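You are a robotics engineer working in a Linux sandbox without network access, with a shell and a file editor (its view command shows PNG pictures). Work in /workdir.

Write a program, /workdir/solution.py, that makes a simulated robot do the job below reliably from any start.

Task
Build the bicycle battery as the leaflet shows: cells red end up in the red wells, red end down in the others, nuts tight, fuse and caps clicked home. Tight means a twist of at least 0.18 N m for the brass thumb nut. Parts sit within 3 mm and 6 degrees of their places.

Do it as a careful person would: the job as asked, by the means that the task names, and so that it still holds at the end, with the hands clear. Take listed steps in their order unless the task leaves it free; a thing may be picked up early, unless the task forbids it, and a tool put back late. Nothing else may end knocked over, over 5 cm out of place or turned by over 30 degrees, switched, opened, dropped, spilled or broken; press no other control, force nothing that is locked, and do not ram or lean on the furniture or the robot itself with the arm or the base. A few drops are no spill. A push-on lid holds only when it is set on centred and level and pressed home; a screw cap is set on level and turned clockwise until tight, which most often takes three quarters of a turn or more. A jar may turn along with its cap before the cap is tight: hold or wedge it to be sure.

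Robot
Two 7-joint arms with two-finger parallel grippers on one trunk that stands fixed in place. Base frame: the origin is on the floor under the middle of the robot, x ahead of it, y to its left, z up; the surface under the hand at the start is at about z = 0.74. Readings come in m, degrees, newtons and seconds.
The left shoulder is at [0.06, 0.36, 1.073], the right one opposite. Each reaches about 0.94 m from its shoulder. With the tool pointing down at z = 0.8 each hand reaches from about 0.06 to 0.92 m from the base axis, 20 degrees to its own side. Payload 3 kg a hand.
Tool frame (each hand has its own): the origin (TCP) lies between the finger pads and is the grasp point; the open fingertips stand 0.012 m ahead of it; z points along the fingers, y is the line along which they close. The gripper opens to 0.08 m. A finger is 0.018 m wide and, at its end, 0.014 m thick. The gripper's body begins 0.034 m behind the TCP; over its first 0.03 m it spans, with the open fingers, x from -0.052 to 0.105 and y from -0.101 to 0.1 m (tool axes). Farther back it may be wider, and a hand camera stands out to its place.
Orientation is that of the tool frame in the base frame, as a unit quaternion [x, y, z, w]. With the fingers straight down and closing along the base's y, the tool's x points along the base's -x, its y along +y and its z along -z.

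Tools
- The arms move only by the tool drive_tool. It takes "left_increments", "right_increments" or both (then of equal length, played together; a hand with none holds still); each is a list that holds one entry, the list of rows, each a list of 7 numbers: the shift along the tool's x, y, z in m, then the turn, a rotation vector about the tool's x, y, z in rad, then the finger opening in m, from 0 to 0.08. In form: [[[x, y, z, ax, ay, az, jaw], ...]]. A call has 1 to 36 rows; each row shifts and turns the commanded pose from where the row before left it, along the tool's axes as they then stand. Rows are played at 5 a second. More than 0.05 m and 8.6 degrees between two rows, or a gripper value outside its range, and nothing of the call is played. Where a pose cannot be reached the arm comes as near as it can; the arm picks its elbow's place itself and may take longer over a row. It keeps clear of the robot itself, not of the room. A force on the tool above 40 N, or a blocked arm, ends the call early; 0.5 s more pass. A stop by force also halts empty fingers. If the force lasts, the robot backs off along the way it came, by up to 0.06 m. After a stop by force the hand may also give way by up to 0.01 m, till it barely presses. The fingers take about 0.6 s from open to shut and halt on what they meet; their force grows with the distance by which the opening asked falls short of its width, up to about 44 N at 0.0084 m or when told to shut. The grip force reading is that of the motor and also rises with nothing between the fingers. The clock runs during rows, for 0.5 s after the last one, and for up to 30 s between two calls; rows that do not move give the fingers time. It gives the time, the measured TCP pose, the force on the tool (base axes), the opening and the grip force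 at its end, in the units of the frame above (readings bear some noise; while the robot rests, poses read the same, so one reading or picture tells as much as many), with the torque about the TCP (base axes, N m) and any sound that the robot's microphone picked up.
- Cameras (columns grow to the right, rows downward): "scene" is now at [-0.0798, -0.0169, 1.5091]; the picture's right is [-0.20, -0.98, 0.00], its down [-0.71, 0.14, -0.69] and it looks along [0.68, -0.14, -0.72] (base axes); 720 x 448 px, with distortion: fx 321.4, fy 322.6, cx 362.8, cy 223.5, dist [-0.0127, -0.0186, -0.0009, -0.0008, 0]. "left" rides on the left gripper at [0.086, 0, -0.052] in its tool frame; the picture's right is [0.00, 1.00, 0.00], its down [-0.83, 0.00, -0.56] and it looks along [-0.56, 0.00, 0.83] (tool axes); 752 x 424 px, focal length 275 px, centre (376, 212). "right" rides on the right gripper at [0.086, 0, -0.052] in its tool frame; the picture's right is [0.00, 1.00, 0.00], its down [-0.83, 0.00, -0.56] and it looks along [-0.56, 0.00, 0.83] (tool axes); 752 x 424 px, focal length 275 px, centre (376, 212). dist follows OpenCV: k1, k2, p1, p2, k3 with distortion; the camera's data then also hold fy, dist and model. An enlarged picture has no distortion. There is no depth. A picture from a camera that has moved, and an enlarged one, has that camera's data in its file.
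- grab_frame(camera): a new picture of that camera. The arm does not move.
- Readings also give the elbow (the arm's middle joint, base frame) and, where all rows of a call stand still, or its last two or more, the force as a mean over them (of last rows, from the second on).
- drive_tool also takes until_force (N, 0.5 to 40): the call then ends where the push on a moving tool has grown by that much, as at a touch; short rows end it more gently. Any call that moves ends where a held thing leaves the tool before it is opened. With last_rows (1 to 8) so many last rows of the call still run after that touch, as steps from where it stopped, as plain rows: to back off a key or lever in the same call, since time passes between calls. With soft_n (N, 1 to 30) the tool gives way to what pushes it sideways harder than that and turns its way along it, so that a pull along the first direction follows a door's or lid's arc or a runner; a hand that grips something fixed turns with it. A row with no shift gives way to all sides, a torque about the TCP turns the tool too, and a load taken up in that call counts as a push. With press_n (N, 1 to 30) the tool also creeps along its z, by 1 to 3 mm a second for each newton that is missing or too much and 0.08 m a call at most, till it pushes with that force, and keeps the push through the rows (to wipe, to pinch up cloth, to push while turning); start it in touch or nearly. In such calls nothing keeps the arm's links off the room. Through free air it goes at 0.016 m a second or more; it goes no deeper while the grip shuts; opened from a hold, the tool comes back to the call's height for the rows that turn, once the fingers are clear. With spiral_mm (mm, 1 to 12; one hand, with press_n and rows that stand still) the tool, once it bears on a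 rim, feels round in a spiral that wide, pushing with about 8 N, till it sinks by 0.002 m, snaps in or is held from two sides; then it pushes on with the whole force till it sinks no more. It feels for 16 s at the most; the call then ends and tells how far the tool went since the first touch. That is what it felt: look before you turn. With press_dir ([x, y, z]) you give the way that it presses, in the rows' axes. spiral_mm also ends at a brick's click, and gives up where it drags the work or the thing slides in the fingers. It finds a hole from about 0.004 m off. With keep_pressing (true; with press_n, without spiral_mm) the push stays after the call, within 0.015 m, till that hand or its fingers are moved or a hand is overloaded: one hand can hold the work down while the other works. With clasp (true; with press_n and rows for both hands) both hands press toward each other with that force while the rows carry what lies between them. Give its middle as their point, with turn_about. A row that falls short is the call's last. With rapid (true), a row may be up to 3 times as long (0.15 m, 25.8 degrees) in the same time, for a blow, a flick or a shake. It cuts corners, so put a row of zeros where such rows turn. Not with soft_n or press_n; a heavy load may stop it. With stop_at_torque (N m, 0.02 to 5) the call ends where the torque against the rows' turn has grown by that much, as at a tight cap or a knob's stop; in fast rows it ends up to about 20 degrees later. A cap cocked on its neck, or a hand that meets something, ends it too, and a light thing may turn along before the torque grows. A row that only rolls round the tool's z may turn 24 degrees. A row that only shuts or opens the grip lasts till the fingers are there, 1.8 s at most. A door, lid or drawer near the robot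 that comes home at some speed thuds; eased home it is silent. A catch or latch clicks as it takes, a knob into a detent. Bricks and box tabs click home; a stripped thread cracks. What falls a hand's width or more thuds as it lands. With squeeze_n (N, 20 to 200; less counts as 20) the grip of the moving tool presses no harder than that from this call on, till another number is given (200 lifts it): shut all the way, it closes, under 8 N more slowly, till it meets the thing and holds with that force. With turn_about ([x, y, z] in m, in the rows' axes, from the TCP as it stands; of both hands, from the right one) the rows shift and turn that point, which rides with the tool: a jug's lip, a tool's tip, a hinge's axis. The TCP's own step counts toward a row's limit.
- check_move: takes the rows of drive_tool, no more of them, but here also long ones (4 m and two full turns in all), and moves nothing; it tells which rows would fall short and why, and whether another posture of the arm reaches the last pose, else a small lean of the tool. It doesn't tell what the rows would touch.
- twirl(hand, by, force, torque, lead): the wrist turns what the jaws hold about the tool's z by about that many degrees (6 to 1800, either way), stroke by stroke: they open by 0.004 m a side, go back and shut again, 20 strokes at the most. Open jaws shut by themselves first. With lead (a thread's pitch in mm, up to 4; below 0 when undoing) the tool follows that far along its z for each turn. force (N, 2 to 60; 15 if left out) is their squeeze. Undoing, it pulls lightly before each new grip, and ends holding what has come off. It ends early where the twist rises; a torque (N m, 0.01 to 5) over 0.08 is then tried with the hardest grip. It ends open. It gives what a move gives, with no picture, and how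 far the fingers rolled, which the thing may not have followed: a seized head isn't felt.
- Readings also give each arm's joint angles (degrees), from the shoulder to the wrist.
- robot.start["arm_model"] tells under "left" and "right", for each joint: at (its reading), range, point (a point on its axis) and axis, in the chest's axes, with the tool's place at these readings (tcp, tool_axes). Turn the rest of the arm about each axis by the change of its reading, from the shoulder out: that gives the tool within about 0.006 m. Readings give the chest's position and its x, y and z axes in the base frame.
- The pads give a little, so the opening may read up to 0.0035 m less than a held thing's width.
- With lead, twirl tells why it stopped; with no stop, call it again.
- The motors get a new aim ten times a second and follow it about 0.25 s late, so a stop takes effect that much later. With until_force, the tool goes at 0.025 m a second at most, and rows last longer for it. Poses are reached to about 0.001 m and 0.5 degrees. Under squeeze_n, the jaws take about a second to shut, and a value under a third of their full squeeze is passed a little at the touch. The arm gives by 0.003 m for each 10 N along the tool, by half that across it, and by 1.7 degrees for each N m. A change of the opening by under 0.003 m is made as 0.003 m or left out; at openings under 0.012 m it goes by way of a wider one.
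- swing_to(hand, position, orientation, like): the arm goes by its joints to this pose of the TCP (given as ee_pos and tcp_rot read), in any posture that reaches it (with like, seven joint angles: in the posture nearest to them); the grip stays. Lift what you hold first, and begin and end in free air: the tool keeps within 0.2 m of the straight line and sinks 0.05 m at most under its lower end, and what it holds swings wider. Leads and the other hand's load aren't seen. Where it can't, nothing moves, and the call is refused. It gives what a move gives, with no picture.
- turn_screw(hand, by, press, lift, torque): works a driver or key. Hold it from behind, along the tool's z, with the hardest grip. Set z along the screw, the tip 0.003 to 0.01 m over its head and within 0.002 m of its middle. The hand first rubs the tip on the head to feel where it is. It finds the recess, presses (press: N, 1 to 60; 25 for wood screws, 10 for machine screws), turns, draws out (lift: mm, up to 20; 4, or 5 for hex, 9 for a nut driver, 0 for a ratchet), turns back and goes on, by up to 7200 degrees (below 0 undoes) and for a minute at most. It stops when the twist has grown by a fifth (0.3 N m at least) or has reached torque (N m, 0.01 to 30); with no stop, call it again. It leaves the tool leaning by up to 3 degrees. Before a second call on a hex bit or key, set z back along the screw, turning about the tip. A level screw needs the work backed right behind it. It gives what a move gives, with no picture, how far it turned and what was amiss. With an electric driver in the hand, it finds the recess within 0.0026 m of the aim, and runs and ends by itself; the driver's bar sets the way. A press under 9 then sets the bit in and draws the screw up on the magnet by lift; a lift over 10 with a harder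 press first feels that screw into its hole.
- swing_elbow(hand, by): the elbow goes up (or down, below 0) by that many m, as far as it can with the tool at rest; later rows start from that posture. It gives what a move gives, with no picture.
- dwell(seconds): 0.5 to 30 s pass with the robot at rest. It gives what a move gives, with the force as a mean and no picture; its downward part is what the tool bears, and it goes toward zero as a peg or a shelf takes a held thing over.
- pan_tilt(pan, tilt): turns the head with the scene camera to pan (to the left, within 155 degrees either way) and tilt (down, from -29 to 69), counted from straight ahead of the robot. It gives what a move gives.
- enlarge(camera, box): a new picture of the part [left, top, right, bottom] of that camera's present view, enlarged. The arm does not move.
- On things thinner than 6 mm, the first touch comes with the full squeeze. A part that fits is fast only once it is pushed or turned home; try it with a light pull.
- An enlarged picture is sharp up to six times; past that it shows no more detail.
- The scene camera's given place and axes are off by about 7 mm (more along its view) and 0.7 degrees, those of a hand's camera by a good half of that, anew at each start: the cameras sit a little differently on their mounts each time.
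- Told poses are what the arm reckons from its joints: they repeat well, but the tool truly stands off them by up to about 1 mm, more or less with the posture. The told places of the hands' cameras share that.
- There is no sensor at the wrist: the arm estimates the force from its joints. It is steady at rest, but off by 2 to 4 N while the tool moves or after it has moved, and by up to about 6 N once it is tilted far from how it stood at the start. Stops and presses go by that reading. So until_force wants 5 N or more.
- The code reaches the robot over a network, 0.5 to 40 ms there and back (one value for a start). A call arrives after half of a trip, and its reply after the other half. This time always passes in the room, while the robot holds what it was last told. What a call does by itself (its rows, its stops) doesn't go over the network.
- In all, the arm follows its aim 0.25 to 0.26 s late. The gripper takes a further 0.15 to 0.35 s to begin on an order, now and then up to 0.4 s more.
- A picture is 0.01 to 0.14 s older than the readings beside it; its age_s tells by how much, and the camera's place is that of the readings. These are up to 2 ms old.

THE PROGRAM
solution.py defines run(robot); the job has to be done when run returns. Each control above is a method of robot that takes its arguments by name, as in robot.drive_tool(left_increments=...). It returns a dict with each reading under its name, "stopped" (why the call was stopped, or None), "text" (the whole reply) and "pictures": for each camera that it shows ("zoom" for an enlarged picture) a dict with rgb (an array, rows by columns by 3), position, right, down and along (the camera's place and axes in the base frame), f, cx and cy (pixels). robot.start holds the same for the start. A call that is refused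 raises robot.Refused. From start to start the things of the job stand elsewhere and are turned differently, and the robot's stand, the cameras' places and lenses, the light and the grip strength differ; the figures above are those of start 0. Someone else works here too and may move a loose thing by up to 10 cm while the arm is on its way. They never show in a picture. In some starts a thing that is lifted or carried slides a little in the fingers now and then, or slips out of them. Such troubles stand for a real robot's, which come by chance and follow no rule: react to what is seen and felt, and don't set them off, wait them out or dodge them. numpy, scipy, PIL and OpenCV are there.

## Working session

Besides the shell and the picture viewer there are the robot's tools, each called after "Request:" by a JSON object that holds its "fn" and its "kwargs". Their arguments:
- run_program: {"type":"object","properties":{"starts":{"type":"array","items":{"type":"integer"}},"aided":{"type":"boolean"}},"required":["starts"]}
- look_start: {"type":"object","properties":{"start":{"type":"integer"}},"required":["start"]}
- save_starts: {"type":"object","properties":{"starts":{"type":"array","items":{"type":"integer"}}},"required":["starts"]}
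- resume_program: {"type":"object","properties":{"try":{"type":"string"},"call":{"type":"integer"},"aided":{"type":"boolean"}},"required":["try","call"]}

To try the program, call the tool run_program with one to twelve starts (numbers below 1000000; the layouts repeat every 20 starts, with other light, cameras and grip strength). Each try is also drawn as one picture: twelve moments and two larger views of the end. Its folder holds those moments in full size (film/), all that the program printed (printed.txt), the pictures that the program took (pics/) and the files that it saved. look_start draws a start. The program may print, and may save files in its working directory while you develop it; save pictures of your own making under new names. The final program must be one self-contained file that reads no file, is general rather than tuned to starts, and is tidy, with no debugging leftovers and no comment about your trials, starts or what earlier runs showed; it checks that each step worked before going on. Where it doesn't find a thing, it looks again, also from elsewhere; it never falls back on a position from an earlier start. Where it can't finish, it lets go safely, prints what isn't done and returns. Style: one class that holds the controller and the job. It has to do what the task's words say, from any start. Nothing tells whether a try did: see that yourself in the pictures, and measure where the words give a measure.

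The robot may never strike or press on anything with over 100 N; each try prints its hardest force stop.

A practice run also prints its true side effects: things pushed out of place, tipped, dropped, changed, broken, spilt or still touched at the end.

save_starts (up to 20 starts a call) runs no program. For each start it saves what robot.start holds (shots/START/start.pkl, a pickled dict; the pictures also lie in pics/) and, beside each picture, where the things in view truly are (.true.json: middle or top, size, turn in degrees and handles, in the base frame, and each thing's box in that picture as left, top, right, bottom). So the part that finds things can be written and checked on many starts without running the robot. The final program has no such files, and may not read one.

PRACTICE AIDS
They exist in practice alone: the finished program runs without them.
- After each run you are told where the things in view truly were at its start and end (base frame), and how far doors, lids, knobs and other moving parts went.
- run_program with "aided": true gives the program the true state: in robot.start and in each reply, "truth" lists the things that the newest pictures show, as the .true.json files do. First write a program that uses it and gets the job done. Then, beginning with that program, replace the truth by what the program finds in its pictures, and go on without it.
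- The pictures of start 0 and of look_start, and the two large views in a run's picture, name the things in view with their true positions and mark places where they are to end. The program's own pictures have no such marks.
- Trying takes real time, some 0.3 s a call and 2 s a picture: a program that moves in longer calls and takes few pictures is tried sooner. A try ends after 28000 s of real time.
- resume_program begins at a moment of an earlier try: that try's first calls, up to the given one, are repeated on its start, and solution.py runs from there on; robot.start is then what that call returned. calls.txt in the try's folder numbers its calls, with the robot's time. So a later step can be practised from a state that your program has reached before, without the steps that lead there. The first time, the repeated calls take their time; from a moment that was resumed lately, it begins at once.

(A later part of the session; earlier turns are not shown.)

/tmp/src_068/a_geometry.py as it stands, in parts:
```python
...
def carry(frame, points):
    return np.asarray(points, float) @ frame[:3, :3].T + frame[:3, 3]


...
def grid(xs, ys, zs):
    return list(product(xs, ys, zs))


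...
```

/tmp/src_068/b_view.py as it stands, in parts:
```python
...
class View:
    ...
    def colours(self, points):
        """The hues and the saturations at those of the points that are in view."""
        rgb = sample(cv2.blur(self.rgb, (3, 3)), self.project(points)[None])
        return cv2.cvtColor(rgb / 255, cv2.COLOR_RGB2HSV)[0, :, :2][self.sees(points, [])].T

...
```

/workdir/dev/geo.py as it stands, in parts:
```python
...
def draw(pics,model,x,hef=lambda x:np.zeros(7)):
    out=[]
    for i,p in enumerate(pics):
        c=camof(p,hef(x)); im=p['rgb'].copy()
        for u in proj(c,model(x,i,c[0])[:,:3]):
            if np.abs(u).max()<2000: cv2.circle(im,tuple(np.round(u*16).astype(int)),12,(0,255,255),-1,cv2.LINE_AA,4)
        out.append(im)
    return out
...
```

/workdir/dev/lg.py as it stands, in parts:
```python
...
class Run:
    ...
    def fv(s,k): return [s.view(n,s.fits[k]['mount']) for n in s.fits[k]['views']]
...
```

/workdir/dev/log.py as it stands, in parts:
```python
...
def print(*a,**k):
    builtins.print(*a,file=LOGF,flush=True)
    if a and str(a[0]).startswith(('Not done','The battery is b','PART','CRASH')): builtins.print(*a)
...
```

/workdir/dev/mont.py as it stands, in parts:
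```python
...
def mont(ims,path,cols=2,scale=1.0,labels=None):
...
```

Request:
{"fn": "run_program", "kwargs": {"starts": [182,184,185,187,188,190,192,194,197,200,201,202]}}

```text
start 182: the program ran to its end; ended at 1070 s after 644 calls; force stops 0; side effects: none; picture: runs/068_start182/film.png
truly, at the start (base frame, m): battery base middle [0.551, -0.151, 0.801], turned -72.0 degrees; lithium cell middle [0.509, 0.07, 0.78], turned -98.0 degrees; lithium cell middle [0.528, 0.207, 0.78], turned -98.0 degrees; lithium cell middle [0.565, 0.109, 0.78], turned -98.0 degrees; lithium cell middle [0.521, 0.161, 0.78], turned -98.0 degrees; lithium cell middle [0.558, 0.063, 0.78], turned -98.0 degrees; lithium cell middle [0.577, 0.2, 0.78], turned -98.0 degrees; lithium cell middle [0.515, 0.116, 0.78], turned -98.0 degrees; lithium cell middle [0.552, 0.018, 0.78], turned -98.0 degrees; lithium cell middle [0.571, 0.155, 0.78], turned -98.0 degrees; lithium cell middle [0.503, 0.025, 0.78], turned -98.0 degrees; cell holder middle [0.398, -0.489, 0.758], turned -55.0 degrees; contact board middle [0.531, -0.439, 0.765], turned -95.0 degrees; battery cover middle [0.647, -0.39, 0.797], turned -102.0 degrees; spacer tube middle [0.679, 0.217, 0.758], turned -134.0 degrees; spacer tube middle [0.429, -0.036, 0.758], turned 83.0 degrees
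truly, at the end (base frame, m): battery base middle [0.56, -0.149, 0.801], turned -74.0 degrees; battery cover middle [0.56, -0.149, 0.805], turned -74.0 degrees; brass thumb nut middle [0.58, -0.22, 0.861], turned -58.0 degrees; brass thumb nut middle [0.54, -0.078, 0.861], turned -167.0 degrees; socket cap middle [0.555, -0.129, 0.862], turned 164.0 degrees; socket cap middle [0.566, -0.169, 0.862], turned 155.0 degrees
The battery is built.

start 184: the program ran to its end; ended at 1058 s after 627 calls; force stops 0; side effects: none; picture: runs/068_start184/film.png
truly, at the start (base frame, m): battery base middle [0.637, -0.082, 0.801], turned -135.0 degrees; lithium cell middle [0.621, 0.172, 0.78], turned -86.0 degrees; lithium cell middle [0.612, 0.31, 0.78], turned -86.0 degrees; lithium cell middle [0.668, 0.221, 0.78], turned -86.0 degrees; lithium cell middle [0.615, 0.264, 0.78], turned -86.0 degrees; lithium cell middle [0.671, 0.175, 0.78], turned -86.0 degrees; lithium cell middle [0.662, 0.313, 0.78], turned -86.0 degrees; lithium cell middle [0.618, 0.218, 0.78], turned -86.0 degrees; lithium cell middle [0.674, 0.129, 0.78], turned -86.0 degrees; lithium cell middle [0.665, 0.267, 0.78], turned -86.0 degrees; lithium cell middle [0.624, 0.126, 0.78], turned -86.0 degrees; cell holder middle [0.449, -0.385, 0.751], turned -94.0 degrees; contact board middle [0.584, -0.346, 0.765], turned -92.0 degrees; battery cover middle [0.823, -0.314, 0.797], turned 4.0 degrees; spacer tube middle [0.699, 0.066, 0.758], turned 92.0 degrees; spacer tube middle [0.549, 0.163, 0.758], turned -39.0 degrees
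truly, at the end (base frame, m): battery base middle [0.637, -0.082, 0.801], turned -135.0 degrees; lithium cell middle [0.594, -0.109, 0.783], turned -134.0 degrees; lithium cell middle [0.629, -0.074, 0.783], turned -90.0 degrees; lithium cell middle [0.646, -0.056, 0.783], turned -90.0 degrees; lithium cell middle [0.663, -0.039, 0.783], turned -33.0 degrees; lithium cell middle [0.611, -0.092, 0.783], turned -134.0 degrees; cell holder middle [0.637, -0.083, 0.812], turned -135.0 degrees; contact board middle [0.637, -0.083, 0.826], turned -135.0 degrees; battery cover middle [0.638, -0.082, 0.805], turned 45.0 degrees; blade fuse middle [0.638, -0.083, 0.837], turned -135.0 degrees; brass thumb nut middle [0.689, -0.03, 0.861], turned -3.0 degrees; brass thumb nut middle [0.585, -0.135, 0.861], turned 87.0 degrees; socket cap middle [0.623, -0.097, 0.862], turned -172.0 degrees; socket cap middle [0.653, -0.067, 0.862], turned -14.0 degrees
The battery is built.

start 185: the program ran to its end; ended at 1090 s after 672 calls; force stops 0; side effects: none; picture: runs/068_start185/film.png
truly, at the start (base frame, m): 
truly, at the end (base frame, m): battery base middle [0.663, -0.094, 0.801], turned -174.0 degrees; lithium cell middle [0.612, -0.087, 0.783], turned -13.0 degrees; lithium cell middle [0.662, -0.082, 0.783], turned -42.0 degrees; lithium cell middle [0.637, -0.084, 0.783], turned -103.0 degrees; lithium cell middle [0.712, -0.077, 0.783], turned -73.0 degrees; lithium cell middle [0.687, -0.079, 0.783], turned -88.0 degrees; cell holder middle [0.663, -0.094, 0.812], turned -174.0 degrees; contact board middle [0.663, -0.093, 0.826], turned 6.0 degrees; battery cover middle [0.663, -0.094, 0.805], turned -174.0 degrees; blade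 fuse middle [0.663, -0.093, 0.837], turned 6.0 degrees; brass thumb nut middle [0.59, -0.101, 0.861], turned -5.0 degrees; brass thumb nut middle [0.737, -0.087, 0.861], turned -1.0 degrees; socket cap middle [0.684, -0.092, 0.862], turned -56.0 degrees; socket cap middle [0.642, -0.096, 0.862], turned 143.0 degrees
The battery is built.

start 187: the program ran to its end; ended at 1210 s after 702 calls; force stops 0; side effects: none; picture: runs/068_start187/film.png
truly, at the start (base frame, m): battery base middle [0.536, -0.008, 0.801], turned -173.0 degrees; lithium cell middle [0.462, 0.162, 0.78], turned -90.0 degrees; lithium cell middle [0.461, 0.3, 0.78], turned -90.0 degrees; lithium cell middle [0.512, 0.209, 0.78], turned -90.0 degrees; lithium cell middle [0.461, 0.254, 0.78], turned -90.0 degrees; lithium cell middle [0.512, 0.163, 0.78], turned -90.0 degrees; lithium cell middle [0.511, 0.301, 0.78], turned -90.0 degrees; lithium cell middle [0.462, 0.208, 0.78], turned -90.0 degrees; lithium cell middle [0.512, 0.117, 0.78], turned -90.0 degrees; lithium cell middle [0.511, 0.255, 0.78], turned -90.0 degrees; lithium cell middle [0.462, 0.116, 0.78], turned -90.0 degrees; cell holder middle [0.346, -0.287, 0.763], turned 63.0 degrees; contact board middle [0.44, -0.416, 0.754], turned 66.0 degrees; battery cover middle [0.565, -0.208, 0.797], turned -89.0 degrees; spacer tube middle [0.349, 0.183, 0.758], turned -26.0 degrees; spacer tube middle [0.632, 0.276, 0.758], turned 62.0 degrees
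truly, at the end (base frame, m): battery base middle [0.535, -0.013, 0.801], turned -176.0 degrees; lithium cell middle [0.485, -0.004, 0.783], turned -112.0 degrees; lithium cell middle [0.51, -0.003, 0.783], turned -117.0 degrees; lithium cell middle [0.534, -0.001, 0.783], turned -117.0 degrees; lithium cell middle [0.56, 0.0, 0.783], turned -101.0 degrees; lithium cell middle [0.584, 0.003, 0.783], turned -68.0 degrees; cell holder middle [0.535, -0.013, 0.812], turned -176.0 degrees; contact board middle [0.535, -0.013, 0.826], turned 4.0 degrees; battery cover middle [0.535, -0.013, 0.805], turned 4.0 degrees; spacer tube middle [0.462, -0.018, 0.788], turned 4.0 degrees; blade fuse middle [0.535, -0.013, 0.837], turned 3.0 degrees; brass thumb nut middle [0.609, -0.008, 0.861], turned -71.0 degrees; brass thumb nut middle [0.461, -0.018, 0.861], turned 63.0 degrees; socket cap middle [0.514, -0.015, 0.862], turned 27.0 degrees; socket cap middle [0.556, -0.012, 0.862], turned 50.0 degrees
The battery is built.

start 188: the program ran to its end; ended at 1168 s after 681 calls; force stops 0; side effects: none; picture: runs/068_start188/film.png
truly, at the start (base frame, m): battery base middle [0.739, 0.034, 0.801], turned -84.0 degrees; lithium cell middle [0.633, 0.21, 0.78], turned -82.0 degrees; lithium cell middle [0.615, 0.347, 0.78], turned -82.0 degrees; lithium cell middle [0.677, 0.262, 0.78], turned -82.0 degrees; lithium cell middle [0.621, 0.301, 0.78], turned -82.0 degrees; lithium cell middle [0.683, 0.217, 0.78], turned -82.0 degrees; lithium cell middle [0.664, 0.354, 0.78], turned -82.0 degrees; lithium cell middle [0.627, 0.256, 0.78], turned -82.0 degrees; lithium cell middle [0.689, 0.171, 0.78], turned -82.0 degrees; lithium cell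 middle [0.67, 0.308, 0.78], turned -82.0 degrees; lithium cell middle [0.64, 0.164, 0.78], turned -82.0 degrees; cell holder middle [0.529, -0.25, 0.763], turned -90.0 degrees; contact board middle [0.591, 0.003, 0.758], turned -148.0 degrees; battery cover middle [0.84, -0.32, 0.797], turned -4.0 degrees; spacer tube middle [0.613, 0.454, 0.758], turned 97.0 degrees; spacer tube middle [0.445, -0.029, 0.758], turned 87.0 degrees
truly, at the end (base frame, m): battery base middle [0.739, 0.038, 0.801], turned -82.0 degrees; lithium cell middle [0.617, 0.338, 0.784], turned -81.0 degrees; battery cover middle [0.739, 0.039, 0.805], turned 98.0 degrees; brass thumb nut middle [0.728, 0.111, 0.861], turned -131.0 degrees; brass thumb nut middle [0.75, -0.035, 0.861], turned -62.0 degrees; socket cap middle [0.736, 0.059, 0.862], turned -170.0 degrees; socket cap middle [0.742, 0.018, 0.862], turned -42.0 degrees
The battery is built.

start 190: the program ran to its end; ended at 1104 s after 667 calls; force stops 0; side effects: none; picture: runs/068_start190/film.png
truly, at the start (base frame, m): battery base middle [0.56, -0.004, 0.801], turned 100.0 degrees; lithium cell middle [0.504, 0.227, 0.78], turned -95.0 degrees; lithium cell middle [0.517, 0.365, 0.78], turned -95.0 degrees; lithium cell middle [0.558, 0.268, 0.78], turned -95.0 degrees; lithium cell middle [0.513, 0.319, 0.78], turned -95.0 degrees; lithium cell middle [0.554, 0.223, 0.78], turned -95.0 degrees; lithium cell middle [0.567, 0.36, 0.78], turned -95.0 degrees; lithium cell middle [0.509, 0.273, 0.78], turned -95.0 degrees; lithium cell middle [0.55, 0.177, 0.78], turned -95.0 degrees; lithium cell middle [0.563, 0.314, 0.78], turned -95.0 degrees; lithium cell middle [0.5, 0.182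, 0.78], turned -95.0 degrees; cell holder middle [0.465, -0.367, 0.762], turned -112.0 degrees; contact board middle [0.666, -0.001, 0.748], turned -96.0 degrees; battery cover middle [0.758, -0.255, 0.797], turned -105.0 degrees; spacer tube middle [0.437, 0.379, 0.758], turned 128.0 degrees; spacer tube middle [0.368, 0.304, 0.758], turned -18.0 degrees
truly, at the end (base frame, m): battery base middle [0.556, -0.005, 0.801], turned 100.0 degrees; cell holder middle [0.556, -0.004, 0.812], turned -80.0 degrees; contact board middle [0.556, -0.005, 0.826], turned -80.0 degrees; battery cover middle [0.556, -0.005, 0.805], turned -80.0 degrees; blade fuse middle [0.556, -0.004, 0.837], turned -80.0 degrees; brass thumb nut middle [0.569, -0.077, 0.861], turned -141.0 degrees; brass thumb nut middle [0.543, 0.068, 0.861], turned 12.0 degrees; socket cap middle [0.552, 0.016, 0.862], turned 103.0 degrees; socket cap middle [0.559, -0.025, 0.862], turned 166.0 degrees
The battery is built.

start 192: the program ran to its end; ended at 1189 s after 719 calls; force stops 0; side effects: none; picture: runs/068_start192/film.png
truly, at the start (base frame, m): battery base middle [0.586, -0.131, 0.801], turned 49.0 degrees; lithium cell middle [0.611, 0.129, 0.78], turned -112.0 degrees; lithium cell middle [0.662, 0.257, 0.78], turned -112.0 degrees; lithium cell middle [0.674, 0.153, 0.78], turned -112.0 degrees; lithium cell middle [0.645, 0.215, 0.78], turned -112.0 degrees; lithium cell middle [0.657, 0.111, 0.78], turned -112.0 degrees; lithium cell middle [0.708, 0.239, 0.78], turned -112.0 degrees; lithium cell middle [0.628, 0.172, 0.78], turned -112.0 degrees; lithium cell middle [0.64, 0.068, 0.78], turned -112.0 degrees; lithium cell middle [0.691,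 0.196, 0.78], turned -112.0 degrees; lithium cell middle [0.594, 0.086, 0.78], turned -112.0 degrees; cell holder middle [0.402, -0.378, 0.746], turned 96.0 degrees; contact board middle [0.561, -0.35, 0.765], turned -90.0 degrees; battery cover middle [0.653, -0.425, 0.797], turned -86.0 degrees; spacer tube middle [0.476, -0.06, 0.758], turned 99.0 degrees; spacer tube middle [0.433, 0.144, 0.758], turned -49.0 degrees
truly, at the end (base frame, m): battery base middle [0.584, -0.13, 0.801], turned 48.0 degrees; lithium cell middle [0.591, -0.103, 0.783], turned -141.0 degrees; lithium cell middle [0.541, -0.159, 0.783], turned 131.0 degrees; lithium cell middle [0.609, -0.084, 0.783], turned -111.0 degrees; lithium cell middle [0.558, -0.14, 0.783], turned -119.0 degrees; lithium cell middle [0.575, -0.121, 0.783], turned -124.0 degrees; cell holder middle [0.584, -0.13, 0.812], turned -132.0 degrees; contact board middle [0.584, -0.13, 0.826], turned -132.0 degrees; battery cover middle [0.584, -0.129, 0.805], turned 48.0 degrees; blade fuse middle [0.584, -0.129, 0.837], turned -132.0 degrees; brass thumb nut middle [0.634, -0.075, 0.861], turned -20.0 degrees; brass thumb nut middle [0.534, -0.184, 0.861], turned -107.0 degrees; socket cap middle [0.598, -0.114, 0.862], turned -11.0 degrees; socket cap middle [0.57, -0.145, 0.862], turned 121.0 degrees
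The battery is built.

start 194: the program ran to its end; ended at 1100 s after 694 calls; force stops 0; side effects: none; picture: runs/068_start194/film.png
truly, at the start (base frame, m): battery base middle [0.436, -0.086, 0.801], turned 178.0 degrees; lithium cell middle [0.544, 0.107, 0.78], turned -120.0 degrees; lithium cell middle [0.612, 0.227, 0.78], turned -120.0 degrees; lithium cell middle [0.61, 0.122, 0.78], turned -120.0 degrees; lithium cell middle [0.589, 0.187, 0.78], turned -120.0 degrees; lithium cell middle [0.587, 0.082, 0.78], turned -120.0 degrees; lithium cell middle [0.656, 0.202, 0.78], turned -120.0 degrees; lithium cell middle [0.567, 0.147, 0.78], turned -120.0 degrees; lithium cell middle [0.564, 0.042, 0.78], turned -120.0 degrees; lithium cell middle [0.633, 0.162, 0.78], turned -120.0 degrees; lithium cell middle [0.521, 0.067, 0.78], turned -120.0 degrees; cell holder middle [0.343, -0.358, 0.759], turned -99.0 degrees; contact board middle [0.511, -0.35, 0.765], turned -90.0 degrees; battery cover middle [0.647, -0.419, 0.797], turned -60.0 degrees; spacer tube middle [0.663, -0.038, 0.758], turned -64.0 degrees; spacer tube middle [0.346, 0.033, 0.758], turned -126.0 degrees
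truly, at the end (base frame, m): battery base middle [0.436, -0.086, 0.801], turned 178.0 degrees; lithium cell middle [0.486, -0.076, 0.783], turned 178.0 degrees; lithium cell middle [0.436, -0.074, 0.783], turned 163.0 degrees; lithium cell middle [0.485, -0.101, 0.783], turned -107.0 degrees; lithium cell middle [0.386, -0.072, 0.783], turned -150.0 degrees; lithium cell middle [0.461, -0.075, 0.783], turned -152.0 degrees; lithium cell middle [0.46, -0.099, 0.783], turned -123.0 degrees; lithium cell middle [0.412, -0.074, 0.783], turned -122.0 degrees; cell holder middle [0.436, -0.087, 0.812], turned -2.0 degrees; contact board middle [0.436, -0.087, 0.826], turned -2.0 degrees; battery cover middle [0.647, -0.419, 0.797], turned -60.0 degrees; spacer tube middle [0.51, -0.089, 0.788], turned -97.0 degrees; spacer tube middle [0.362, -0.083, 0.788], turned -142.0 degrees; blade fuse middle [0.543, -0.194, 0.758], turned -84.0 degrees; brass thumb nut middle [0.364, 0.1, 0.746], turned -93.0 degrees; brass thumb nut middle [0.43, 0.067, 0.746], turned 56.0 degrees
Not done: 1 x fuse, 1 x cover, 2 x nut, 2 x cap

start 197: the program ran to its end; ended at 1179 s after 716 calls; force stops 0; side effects: none; picture: runs/068_start197/film.png
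truly, at the start (base frame, m): 
truly, at the end (base frame, m): battery base middle [0.659, -0.085, 0.801], turned 0.0 degrees; battery cover middle [0.659, -0.086, 0.805], turned -180.0 degrees; brass thumb nut middle [0.733, -0.085, 0.861], turned -7.0 degrees; brass thumb nut middle [0.585, -0.085, 0.861], turned -112.0 degrees; socket cap middle [0.68, -0.086, 0.862], turned 84.0 degrees; socket cap middle [0.638, -0.086, 0.862], turned -119.0 degrees
The battery is built.

start 200: the program ran to its end; ended at 1221 s after 709 calls; force stops 0; side effects: none; picture: runs/068_start200/film.png
truly, at the start (base frame, m): battery base middle [0.638, -0.197, 0.801], turned -105.0 degrees; lithium cell middle [0.685, 0.04, 0.78], turned -105.0 degrees; lithium cell middle [0.721, 0.173, 0.78], turned -105.0 degrees; lithium cell middle [0.746, 0.071, 0.78], turned -105.0 degrees; lithium cell middle [0.709, 0.129, 0.78], turned -105.0 degrees; lithium cell middle [0.734, 0.027, 0.78], turned -105.0 degrees; lithium cell middle [0.769, 0.16, 0.78], turned -105.0 degrees; lithium cell middle [0.697, 0.084, 0.78], turned -105.0 degrees; lithium cell middle [0.722, -0.017, 0.78], turned -105.0 degrees; lithium cell middle [0.757, 0.116, 0.78], turned -105.0 degrees; lithium cell middle [0.673, -0.004, 0.78], turned -105.0 degrees; cell holder middle [0.473, -0.425, 0.759], turned -13.0 degrees; contact board middle [0.593, -0.453, 0.765], turned -104.0 degrees; battery cover middle [0.766, -0.216, 0.797], turned 70.0 degrees; spacer tube middle [0.599, 0.143, 0.758], turned -121.0 degrees; spacer tube middle [0.449, -0.153, 0.758], turned -1.0 degrees
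truly, at the end (base frame, m): battery base middle [0.636, -0.199, 0.801], turned -105.0 degrees; lithium cell middle [0.624, -0.195, 0.783], turned -135.0 degrees; lithium cell middle [0.617, -0.219, 0.783], turned -90.0 degrees; lithium cell middle [0.637, -0.148, 0.783], turned -88.0 degrees; lithium cell middle [0.631, -0.171, 0.783], turned -91.0 degrees; lithium cell middle [0.611, -0.243, 0.783], turned 164.0 degrees; cell holder middle [0.636, -0.199, 0.812], turned 75.0 degrees; contact board middle [0.636, -0.198, 0.826], turned -105.0 degrees; battery cover middle [0.636, -0.199, 0.805], turned 75.0 degrees; spacer tube middle [0.656, -0.127, 0.788], turned -105.0 degrees; blade fuse middle [0.636, -0.199, 0.837], turned 75.0 degrees; brass thumb nut middle [0.617, -0.27, 0.861], turned -38.0 degrees; brass thumb nut middle [0.656, -0.127, 0.861], turned -1.0 degrees; socket cap middle [0.631, -0.219, 0.862], turned 3.0 degrees; socket cap middle [0.642, -0.179, 0.862], turned 53.0 degrees
The battery is built.

start 201: the program ran to its end; ended at 1484 s after 838 calls; force stops 0; side effects: none; picture: runs/068_start201/film.png
truly, at the start (base frame, m): battery base middle [0.604, -0.139, 0.801], turned 137.0 degrees; lithium cell middle [0.5, 0.152, 0.78], turned -87.0 degrees; lithium cell middle [0.494, 0.29, 0.78], turned -87.0 degrees; lithium cell middle [0.548, 0.2, 0.78], turned -87.0 degrees; lithium cell middle [0.496, 0.244, 0.78], turned -87.0 degrees; lithium cell middle [0.55, 0.154, 0.78], turned -87.0 degrees; lithium cell middle [0.544, 0.292, 0.78], turned -87.0 degrees; lithium cell middle [0.498, 0.198, 0.78], turned -87.0 degrees; lithium cell middle [0.552, 0.109, 0.78], turned -87.0 degrees; lithium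 cell middle [0.546, 0.246, 0.78], turned -87.0 degrees; lithium cell middle [0.502, 0.106, 0.78], turned -87.0 degrees; cell holder middle [0.434, -0.351, 0.763], turned 87.0 degrees; contact board middle [0.52, -0.362, 0.765], turned -87.0 degrees; battery cover middle [0.762, -0.435, 0.797], turned 8.0 degrees; spacer tube middle [0.688, 0.078, 0.758], turned -155.0 degrees; spacer tube middle [0.371, -0.1, 0.758], turned 148.0 degrees
truly, at the end (base frame, m): battery base middle [0.591, -0.141, 0.801], turned 123.0 degrees; battery cover middle [0.591, -0.14, 0.805], turned -58.0 degrees; brass thumb nut middle [0.631, -0.204, 0.861], turned -60.0 degrees; brass thumb nut middle [0.551, -0.079, 0.861], turned -6.0 degrees; socket cap middle [0.603, -0.158, 0.862], turned -136.0 degrees; socket cap middle [0.58, -0.123, 0.862], turned 118.0 degrees
The battery is built.

start 202: the program ran to its end; ended at 1144 s after 669 calls; force stops 0; side effects: none; picture: runs/068_start202/film.png
truly, at the start (base frame, m): battery base middle [0.551, -0.151, 0.801], turned -72.0 degrees; lithium cell middle [0.509, 0.07, 0.78], turned -98.0 degrees; lithium cell middle [0.528, 0.207, 0.78], turned -98.0 degrees; lithium cell middle [0.565, 0.109, 0.78], turned -98.0 degrees; lithium cell middle [0.521, 0.161, 0.78], turned -98.0 degrees; lithium cell middle [0.558, 0.063, 0.78], turned -98.0 degrees; lithium cell middle [0.577, 0.2, 0.78], turned -98.0 degrees; lithium cell middle [0.515, 0.116, 0.78], turned -98.0 degrees; lithium cell middle [0.552, 0.018, 0.78], turned -98.0 degrees; lithium cell middle [0.571, 0.155, 0.78], turned -98.0 degrees; lithium cell middle [0.503, 0.025, 0.78], turned -98.0 degrees; cell holder middle [0.398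, -0.489, 0.758], turned -55.0 degrees; contact board middle [0.531, -0.439, 0.765], turned -95.0 degrees; battery cover middle [0.647, -0.39, 0.797], turned -102.0 degrees; spacer tube middle [0.679, 0.217, 0.758], turned -134.0 degrees; spacer tube middle [0.429, -0.036, 0.758], turned 83.0 degrees
truly, at the end (base frame, m): battery base middle [0.554, -0.154, 0.801], turned -75.0 degrees; cell holder middle [0.554, -0.155, 0.812], turned 105.0 degrees; contact board middle [0.554, -0.155, 0.826], turned -75.0 degrees; battery cover middle [0.554, -0.155, 0.805], turned -75.0 degrees; spacer tube middle [0.534, -0.083, 0.788], turned 144.0 degrees; blade fuse middle [0.554, -0.154, 0.837], turned -75.0 degrees; brass thumb nut middle [0.573, -0.226, 0.861], turned -62.0 degrees; brass thumb nut middle [0.534, -0.083, 0.861], turned 175.0 degrees; socket cap middle [0.548, -0.135, 0.862], turned -152.0 degrees; socket cap middle [0.559, -0.175, 0.862], turned -143.0 degrees
The battery is built.
```

```bash
cd /workdir; for s in 188 194; do echo == $s; grep -E "^[a-z ]+: |NUDGE|ROOM|GRASP.*(cell|fuse)|SET DOWN|DONE.*cell|KEPT|CRASH|missing" runs/068_start$s/log.txt | cut -c1-130 | head -42; done
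```

```text
== 188
[11s c20] identify 24s missing {} base (array([746.19,  24.69]), -84.0)
[71s c41] identify 23s missing {} base (array([737.79,  31.66]), -84.4)
[104s c46] GRASP red cell left at [632.9  209.75 780.13] tilt 0 slant 0 grip [ 0.  0. 69.] q [ 14.  30.   1. 118.  -1.  32. -15.]
[127s c62] DONE red cell 1 base [738.14  33.14] -84.5
[136s c67] GRASP red cell left at [682.54 216.06 779.7 ] tilt 0 slant 0 grip [ 0.  0. 69.] q [  8.  37.   5. 106.  -5.  38. -44.]
[161s c83] DONE red cell 2 base [738.26  32.89] -84.4
[170s c88] GRASP red cell left at [626.79 254.98 779.83] tilt 0 slant 0 grip [ 0.  0. 69.] q [ 10.  29.   0. 121.   0.  30. -20.]
[192s c104] DONE red cell 3 base [738.39  32.99] -84.5
[201s c109] GRASP red cell left at [676.44 261.2  779.61] tilt 0 slant 0 grip [ 0.  0. 69.] q [  4.  35.   6. 110.  -5.  36. -47.]
[220s c122] DONE red cell 4 base [738.55  33.02] -84.5
[229s c127] GRASP red cell left at [670.09 307.34 779.98] tilt 0 slant 1 grip [ 0.  0. 69.] q [  2.  33.   3. 113.  -2.  34. -24.]
[250s c141] DONE red cell 5 base [738.03  33.55] -84.3
[260s c146] GRASP blue cell left at [663.16 354.15 780.78] tilt 0 slant 0 grip [ 0.  0. 69.] q [  1.  32.  -1. 115.   1.  33.  -1.
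[283s c162] DONE blue cell 6 base [738.1   32.89] -84.4
[291s c167] GRASP blue cell left at [639.13 164.35 780.59] tilt 0 slant 0 grip [ 0.  0. 69.] q [ 14.  33.   5. 113.  -5.  34.   6.
[310s c180] DONE blue cell 7 base [738.21  32.94] -84.6
[318s c185] GRASP blue cell left at [689.06 170.82 780.15] tilt 0 slant 0 grip [ 0.  0. 69.] q [  6.  40.  12. 102. -12.  40. -36.
blue cell: it slipped out of the fingers
[332s c206] identify 22s missing {} base (array([736.82,  32.26]), -84.3)
[393s c225] GRASP blue cell left at [688.82 171.05 780.12] tilt 0 slant 0 grip [ 0.  0. 69.] q [ 15.  39.   2. 102.  -2.  39. -42.
[413s c239] DONE blue cell 8 base [737.99  32.95] -84.5
[421s c244] GRASP blue cell left at [620.43 300.67 780.36] tilt 0 slant 0 grip [ 0.  0. 69.] q [  6.  27.   0. 124.  -0.  29. -53.
[443s c259] DONE blue cell 9 base [738.13  33.07] -84.5
[451s c264] GRASP blue cell left at [614.43 346.53 779.93] tilt 0 slant 0 grip [ 0.  0. 69.] q [ 12.  26. -10. 126.   9.  28.  -5.
blue cell: it slipped out of the fingers
[465s c285] identify 21s missing {} base (array([737.16,  32.51]), -84.3)
[490s c289] DONE blue cell 10 base [738.68  32.53] -84.4
[638s c387] identify 11s missing {} base (array([738.07,  32.44]), -84.4)
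[664s c392] GRASP fuse right at [ 448.03 -281.78  742.76] tilt 90 slant 0 grip [ 0.   0.  12.8] q [  9.  22.   1. 153.  -5.   5. -
[670s c396] SET DOWN fuse
[713s c409] GRASP fuse left at [471.65  60.78 743.28] tilt 90 slant 45 grip [ 0.    0.   17.89] q [ 18.  40.  30. 124. -82.  64. -
nut: it slipped out of the fingers
[953s c556] identify 7s missing {} base (array([735.62,  33.11]), -85.1)
== 194
[11s c20] identify 23s missing {'cap': 1} base (array([428.73, -87.95]), 177.7)
[74s c43] identify 21s missing {'cap': 1} base (array([436.77, -87.01]), 177.8)
[106s c48] GRASP red cell left at [633.07 161.94 779.81] tilt 0 slant 0 grip [ 0.  0. 69.] q [ 31.  33. -12. 114.  12.  34.  26.]
[128s c63] DONE red cell 1 base [435.92 -86.6 ] 177.7
[137s c68] GRASP red cell left at [566.74 146.89 779.75] tilt 0 slant 0 grip [ 0.  0. 69.] q [ 36.  26. -12. 127.  11.  28.  30.]
[158s c83] DONE red cell 2 base [435.52 -86.88] 177.6
[166s c88] GRASP red cell left at [609.89 121.76 780.05] tilt 0 slant 0 grip [ 0.  0. 69.] q [ 34.  32. -11. 116.  10.  32.  47.]
[189s c104] DONE red cell 3 base [435.64 -86.71] 177.8
[198s c109] GRASP red cell left at [543.85 107.01 779.66] tilt 0 slant 0 grip [ 0.  0. 69.] q [ 39.  25. -11. 128.  10.  28.  36.]
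[220s c125] DONE red cell 4 base [435.72 -86.74] 177.7
[229s c130] GRASP red cell left at [586.89  82.18 779.93] tilt 0 slant 0 grip [ 0.  0. 69.] q [ 42.  32. -14. 116.  14.  33.  49.]
[247s c143] DONE red cell 5 base [435.85 -86.47] 177.6
[257s c148] GRASP blue cell left at [655.96 201.6  779.71] tilt 0 slant 0 grip [ 0.  0. 69.] q [ 26.  34. -12. 112.  12.  35.  -8.
[280s c164] DONE blue cell 6 base [435.51 -86.63] 177.6
[288s c169] GRASP blue cell left at [564.38  41.89 779.55] tilt 0 slant 0 grip [ 0.  0. 69.] q [ 39.  31.  -7. 116.   6.  32.  -2.
[310s c185] DONE blue cell 7 base [435.9  -86.52] 177.7
[319s c190] GRASP blue cell left at [521.02  67.02 779.64] tilt 0 slant 0 grip [ 0.  0. 69.] q [ 39.  25.  -6. 128.   6.  27.  -2.
[340s c205] DONE blue cell 8 base [435.72 -86.72] 177.6
[349s c210] GRASP blue cell left at [613.11 226.81 779.44] tilt 0 slant 0 grip [ 0.  0. 69.] q [ 30.  29. -16. 122.  16.  30.  33.
blue cell: it slipped out of the fingers
[361s c230] identify 21s missing {'cap': 1} base (array([436.04, -86.78]), 177.8)
[408s c246] GRASP blue cell left at [612.4  225.48 780.51] tilt 0 slant 0 grip [ 0.  0. 69.] q [ 29.  29. -15. 122.  14.  31.  34.
[429s c260] DONE blue cell 9 base [435.65 -86.47] 177.7
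[437s c265] GRASP blue cell left at [589.3  186.93 780.67] tilt 0 slant 0 grip [ 0.  0. 69.] q [ 30.  27. -11. 125.  10.  29.  -4.
[456s c278] DONE blue cell 10 base [435.58 -86.74] 178.2
[554s c333] SET DOWN holder
holder: it is not where it was seen
[618s c366] identify 18s missing {} base (array([436.46, -86.48]), 177.7)
[715s c425] identify 10s missing {} base (array([435.68, -87.24]), 177.7)
fuse: it is not where it was seen
[754s c451] identify 9s missing {} base (array([435.22, -87.06]), 177.6)
fuse: it is not where it was seen
[788s c475] identify 9s missing {} base (array([435.59, -87.58]), 177.6)
fuse: it is not where it was seen
[829s c503] identify 9s missing {} base (array([436.26, -87.38]), 177.7)
fuse: it is not where it was seen
[856s c523] identify 9s missing {} base (array([436.09, -87.12]), 177.6)
fuse: it is not where it was seen
[887s c545] identify 8s missing {} base (array([435.72, -86.81]), 177.6)
[887s c545] NUDGE fuse [532.98 521.71 761.2 ]
[887s c545] ROOM fuse [532.98 521.71 761.2 ]
fuse: no hand can take it
```

```bash
cd /workdir; grep -A8 "c285\] identify" runs/068_start188/log.txt | cut -c1-300; echo; awk '/c425\] identify/{f=1} f' runs/068_start194/log.txt | grep -E "^      lea|look_closely|fuse:" | cut -c1-170; grep -A1 "c43\] identify" runs/068_start194/log.txt | cut -c1-400
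```

```text
[465s c285] identify 21s missing {} base (array([737.16,  32.51]), -84.3)
      lea52(946,20) boa97(589,2) hol79(528,-250) cov61(839,-320) blu59(619,328) fus99(447,-281) nut98(512,141) cap96(429,-142) nut93(554,222) cap93(578,93) spa93(444,-29) spa81(612,453)
      fit#238 locate_battery v127 s=0.84 n=544 d=[ 1.53  0.02 -0.26] r=[-0.    0.03 -0.09]
      fit#239 locate_battery v127 s=0.89 n=275 d=[-0.06  0.02 -0.08] r=[0.   0.03 0.03]
      fit#240 find_on_seat v128 s=0.62 n=64 d=[-1.19  0.52 -2.77] r=[ 0.29 -0.05  0.  ]
      fit#241 find_on_seat v128 s=0.50 n=123 d=[-1.46  0.4  -0.51] r=[-0.04 -0.32 -0.  ]
      fit#242 find_on_seat v129 s=0.59 n=64 d=[-1.26  0.37 -2.38] r=[ 0.33 -0.02  0.  ]
      fit#243 find_on_seat v129 s=0.52 n=91 d=[-1.37  0.39 -1.65] r=[ 0.23 -0.01 -0.  ]
[490s c289] DONE blue cell 10 base [738.68  32.53] -84.4

      lea78(795,-87) cov63(646,-418) cap95(457,5) fus95(542,-193) nut91(363,100) nut91(429,68) cap88(332,-361)
      fit#370 look_closely v179 s=0.91 n=76 d=[ 0.02  0.02 -0.04] r=[-0.13 -0.02 -0.06]
      fit#372 look_closely v180 s=0.97 n=116 d=[-0.1   0.16 -0.17] r=[0.23 0.15 0.1 ]
fuse: it is not where it was seen
      lea77(796,-87) cov61(647,-419) cap95(459,5) nut94(430,67) nut93(363,100) cap91(334,-361) fus95(543,-193)
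      fit#374 look_closely v195 s=0.95 n=79 d=[-0.03  0.02 -0.05] r=[ 0.11 -0.01 -0.01]
      fit#376 look_closely v196 s=0.96 n=114 d=[-0.22  0.21 -0.18] r=[0.36 0.18 0.05]
fuse: it is not where it was seen
      lea72(797,-87) cov58(646,-419) cap92(457,4) nut91(363,99) nut91(428,67) cap85(332,-361) fus93(541,-194)
      fit#378 look_closely v211 s=0.95 n=76 d=[ 0.01  0.02 -0.06] r=[-0.05  0.01 -0.  ]
      fit#380 look_closely v212 s=0.95 n=116 d=[-0.04  0.1  -0.19] r=[ 0.19  0.19 -0.09]
fuse: it is not where it was seen
      lea75(798,-87) cov60(647,-418) cap94(458,5) nut89(430,68) nut88(364,100) cap82(333,-360) fus52(405,521)
      fit#495 look_closely v227 s=0.43 n=72 d=[-0.06 -0.04 -0.04] r=[ 0.05 -0.    0.02]
fuse: it is not where it was seen
      lea76(794,-85) cov60(647,-417) cap97(459,4) nut90(364,100) nut90(428,68) cap82(333,-360) fus52(368,518)
      fit#610 look_closely v242 s=0.42 n=72 d=[-0.07 -0.04 -0.04] r=[ 0.06 -0.02  0.03]
fuse: it is not where it was seen
      lea76(796,-87) cov59(646,-418) cap95(458,5) nut91(363,100) cap91(333,-361) nut89(430,67) fus52(533,522)
fuse: no hand can take it
      lea79(796,-87) cov60(647,-418) cap97(458,4) nut90(430,68) cap88(333,-360) nut87(363,101) fus95(543,-193)
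      fit#612 look_closely v271 s=0.99 n=79 d=[ 0.06  0.02 -0.04] r=[-0.16 -0.01 -0.03]
      fit#614 look_closely v272 s=0.95 n=114 d=[-0.1   0.17 -0.15] r=[ 0.32  0.18 -0.06]
fuse: it is not where it was seen
      lea76(796,-87) cov58(646,-418) nut91(428,68) cap91(457,5) cap91(332,-361) nut88(363,100) fus57(574,523)
fuse: no hand can take it
      lea74(795,-87) cov58(647,-419) cap95(458,4) nut93(363,100) nut91(430,67) cap88(333,-361) fus42(434,521)
      fit#729 look_closely v301 s=0.47 n=74 d=[-0.25 -0.11 -0.09] r=[ 0.12  0.03 -0.26]
      fit#825 look_closely v302 s=0.38 n=65 d=[-0.02  0.   -0.01] r=[-0.03  0.   -0.01]
fuse: it is not where it was seen
      lea76(794,-86) cap95(458,5) nut93(430,68) nut93(363,101) cap85(333,-360) fus51(322,518) cov58(647,-419)
      fit#940 look_closely v317 s=0.71 n=69 d=[-0.    0.04  0.  ] r=[-0.   -0.01  0.04]
      fit#946 look_closely v318 s=0.41 n=111 d=[-0.01 -0.    0.01] r=[-0.01  0.01  0.02]
fuse: it is not where it was seen
      lea76(797,-87) cov63(646,-419) nut93(363,100) cap93(458,5) cap91(333,-361) nut89(429,67) fus57(533,523)
fuse: no hand can take it
      lea79(798,-87) cov61(648,-419) cap95(458,4) nut91(364,100) nut89(430,66) cap86(334,-361) fus42(798,516)
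fuse: no hand can take it
      lea76(796,-86) cov60(647,-418) cap94(458,5) nut93(363,99) cap88(333,-361) nut87(429,68) fus56(352,521)
      fit#1061 look_closely v361 s=0.37 n=71 d=[-0.01  0.02 -0.04] r=[-0.03 -0.   -0.06]
fuse: it is not where it was seen
[74s c43] identify 21s missing {'cap': 1} base (array([436.77, -87.01]), 177.8)
      lea77(796,-86) boa99(510,-349) hol77(343,-358) cov59(649,-419) red97(567,147) red97(544,107) red93(611,122) red89(634,162) red81(588,82) blu81(521,67) blu75(565,42) blu72(590,187) blu67(614,227) blu67(657,202) fus98(541,-193) cap94(456,5) nut89(428,68) nut88(364,100) spa87(344,33) spa84(660,-37)
```

```bash
cd /workdir; ./mk; cp dev/oj.py /tmp/t.py; cat >> /tmp/t.py <<'E'
R=Run('068_start188'); ims=[R.draw(240),R.draw(242)]
R=Run('068_start194'); ims+=[R.draw(370),R.draw(372)]
for k in (370,372,374,376):
    v=R.fv(k)[-1]; h,s=v.colours(carry(R.fits[k]['pose'], grid(range(-6, 7, 3), [0], (12, 15, 17)))); print(h.round(),s.round(2))
mont(ims,'/workdir/v/a.png',cols=2)
E
python3 /tmp/t.py; sed -n 1,129p src/b_view.py
```

```text
[49. 50. 50. 50. 50. 50. 50. 49. 49. 49. 49. 49. 49. 49. 49.] [0.7  0.66 0.65 0.63 0.62 0.62 0.62 0.61 0.61 0.6  0.58 0.57 0.56 0.55 0.54]
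[35. 37. 45. 38. 43. 43. 43. 46. 44. 45. 44. 44. 42. 43. 42.] [0.96 0.94 0.29 0.91 0.25 0.25 0.25 0.24 0.23 0.24 0.23 0.22 0.22 0.22 0.23]
[49. 50. 49. 50. 50. 50. 49. 50. 50. 49. 49. 50. 49. 49. 50.] [0.7  0.68 0.67 0.65 0.63 0.61 0.6  0.6  0.6  0.6  0.6  0.58 0.57 0.54 0.53]
[35. 39. 44. 39. 43. 44. 43. 44. 45. 44. 44. 43. 43. 44. 43.] [0.98 0.95 0.31 0.94 0.25 0.25 0.25 0.24 0.23 0.25 0.22 0.22 0.22 0.22 0.23]
# ------------------------------------------------------------------------------------- pictures


def camera_pose(picture):
    frame = pose(1000 * np.array(picture["position"], float))
    frame[:3, :3] = Rotation.from_matrix(np.array([picture["right"], picture["down"], picture["along"]]).T).as_matrix()
    return frame


class View:
    """A picture of a hand's camera, with the hand's state. mount is the camera's pose in the tool frame."""

    def __init__(self, picture, hand, tcp, jaw, mount):
        self.rgb = np.asarray(picture["rgb"], np.float32)
        self.f = picture["f"]
        self.centre = np.array([picture["cx"], picture["cy"]]) - 0.5
        self.hand, self.tcp, self.jaw, self.mount = hand, tcp, jaw, mount

    @property
    def camera(self):
        return self.tcp @ self.mount

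    def project(self, points):
        local = carry(inv(self.camera), points)
        return self.f * local[..., :2] / np.maximum(local[..., 2:], 1.0) + self.centre

    def inside(self, pixels, border=4):
        return ((pixels > border) & (pixels < np.array(self.rgb.shape[1::-1]) - 1 - border)).all(-1)

    def sees(self, points, bodies):
        """Which points lie in the picture, hidden neither by the fingers nor by the bodies."""
        free = self.inside(self.project(points))
        for frame, shape in [(self.tcp, fingers(self.jaw, 1.5)), *bodies]:
            free[free] = cut(frame, shape, points[free], self.camera[:3, 3], 0.25) == 0
        return free

    def colours(self, points):
        """The hues and the saturations at those of the points that are in view."""
        rgb = sample(cv2.blur(self.rgb, (3, 3)), self.project(points)[None])
        return cv2.cvtColor(rgb / 255, cv2.COLOR_RGB2HSV)[0, :, :2][self.sees(points, [])].T

    def edges(self, frame, shape, bodies):
        """A shape's visible edge points (its own frame), their pixels and normals in the picture."""
        eye = carry(inv(frame), self.camera[:3, 3])
        points, along = outline(shape, eye, max(1.0, 9 * norm(eye) / self.f))
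        free = self.sees(carry(frame, points), [(frame, shape), *bodies])
        points, along = points[free], along[free]
        pixels = self.project(carry(frame, points))
        along = self.project(carry(frame, points + 0.1 * along)) - pixels
        along /= np.linalg.norm(along, axis=1, keepdims=True) + 1e-9
        return points, pixels, np.c_[along[:, 1], -along[:, 0]]

    def step_near(self, pixels, normals, reach):
        """For each pixel, how far along its normal the nearest strong change of colour lies."""
        steps = np.arange(-reach - 2, reach + 2.01, 0.5)
        along = np.c_[-normals[:, 1], normals[:, 0]]
        grid = (pixels[:, None, None] + steps[None, :, None, None] * normals[:, None, None]
                + np.arange(-2, 3)[None, None, :, None] * along[:, None, None])
        colours = sample(np.sqrt(self.rgb + 8), grid.reshape(len(pixels), -1, 2))
        colours = colours.reshape(len(pixels), len(steps), 5, 3).mean(2)
        change = np.linalg.norm(colours[:, 4:] - colours[:, :-4], axis=2)
        steps = steps[2:-2]
        peak = (change[:, 1:-1] >= change[:, :-2]) & (change[:, 1:-1] > change[:, 2:])
        merit = peak * np.sqrt(change[:, 1:-1]) * np.exp(-0.5 * (steps[1:-1] / reach) ** 2)
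        best, rows = merit.argmax(1) + 1, np.arange(len(pixels))
        before, top, after = (change[rows, best + i] for i in (-1, 0, 1))
        offset = steps[best] + 0.25 * (before - after) / np.minimum(before - 2 * top + after, -1e-6)
        found = peak[rows, best - 1] & (top > 0.55)
        return np.where(found, offset, 0), found


def sample(image, pixels):
    pixels = pixels.astype(np.float32)
    return cv2.remap(image, pixels[..., 0], pixels[..., 1], cv2.INTER_LINEAR, borderMode=cv2.BORDER_REPLICATE)


Fit = namedtuple("Fit", "pose support count")


def best_of(fits):
    return max(fits, key=lambda one: one.support)


def fit(views, shape, guess, spread, reach, bodies=(), axes=np.eye(4), mount_spread=None):
    """Lays a shape's edges on those in the views.

    spread: how far the pose may be from the guess (along the x, y, z of axes, and about them).
    reach: how far edges are looked for at first. With mount_spread, the camera's mount is fitted too.
    Gives the pose, the share of the visible edge points that were met, and their number.
    """
    frame, mount = guess, views[0].mount
    turn = axes[:3, :3].T @ guess[:3, :3]
    weight = block_diag(turn, turn, np.eye(6)) / np.r_[spread, mount_spread or [1e-6] * 6][:, None]
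    weight = weight.T @ weight
    support, count = 0.0, 0
    for share in (1, 0.7, 0.45, 0.25, 0.1, 0, 0):
        slopes, offsets, scales, count = [], [], [], 0
        for view in views:
            points, pixels, normals = view.edges(frame, shape, bodies)
            if len(points) == 0:
                continue
            to_camera = inv(view.camera) @ frame
            local = carry(to_camera, points)
            span = max(3.0, round(max(share * reach, 0.6) * view.f / np.median(local[:, 2])))
            offset, found = view.step_near(pixels, normals, span)
            seen = np.c_[normals, -(normals * local[:, :2]).sum(1) / local[:, 2]] * view.f / local[:, 2:]
            own = seen @ to_camera[:3, :3]
            slope = np.c_[own, np.radians(np.cross(points, own)), -seen, -np.radians(np.cross(local, seen))]
            slopes.append(slope[found])
            offsets.append(offset[found])
            scales.append(np.full(found.sum(), span / 4))
            count += len(points)
        if count < 8:
            return Fit(frame, 0.0, count)
        slope, offset, scale = np.vstack(slopes), np.concatenate(offsets), np.concatenate(scales)
        gone = np.r_[twist(inv(guess) @ frame), twist(inv(mount) @ views[0].mount)]
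        step = np.zeros(12)
        for _ in range(5):
            trust = 0.25 / (scale ** 2 + (offset - slope @ step) ** 2)
            step = np.linalg.solve(slope.T @ (trust[:, None] * slope) + weight,
                                   slope.T @ (trust * offset) - weight @ gone)
        support = float((np.abs(offset - slope @ step) < 2 * scale).sum() / count)
        frame = frame @ pose(step[:3], step[3:6])
        if mount_spread:
            for view in views:
                view.mount = view.mount @ pose(step[6:9], step[9:])
    return Fit(frame, support, count)
```

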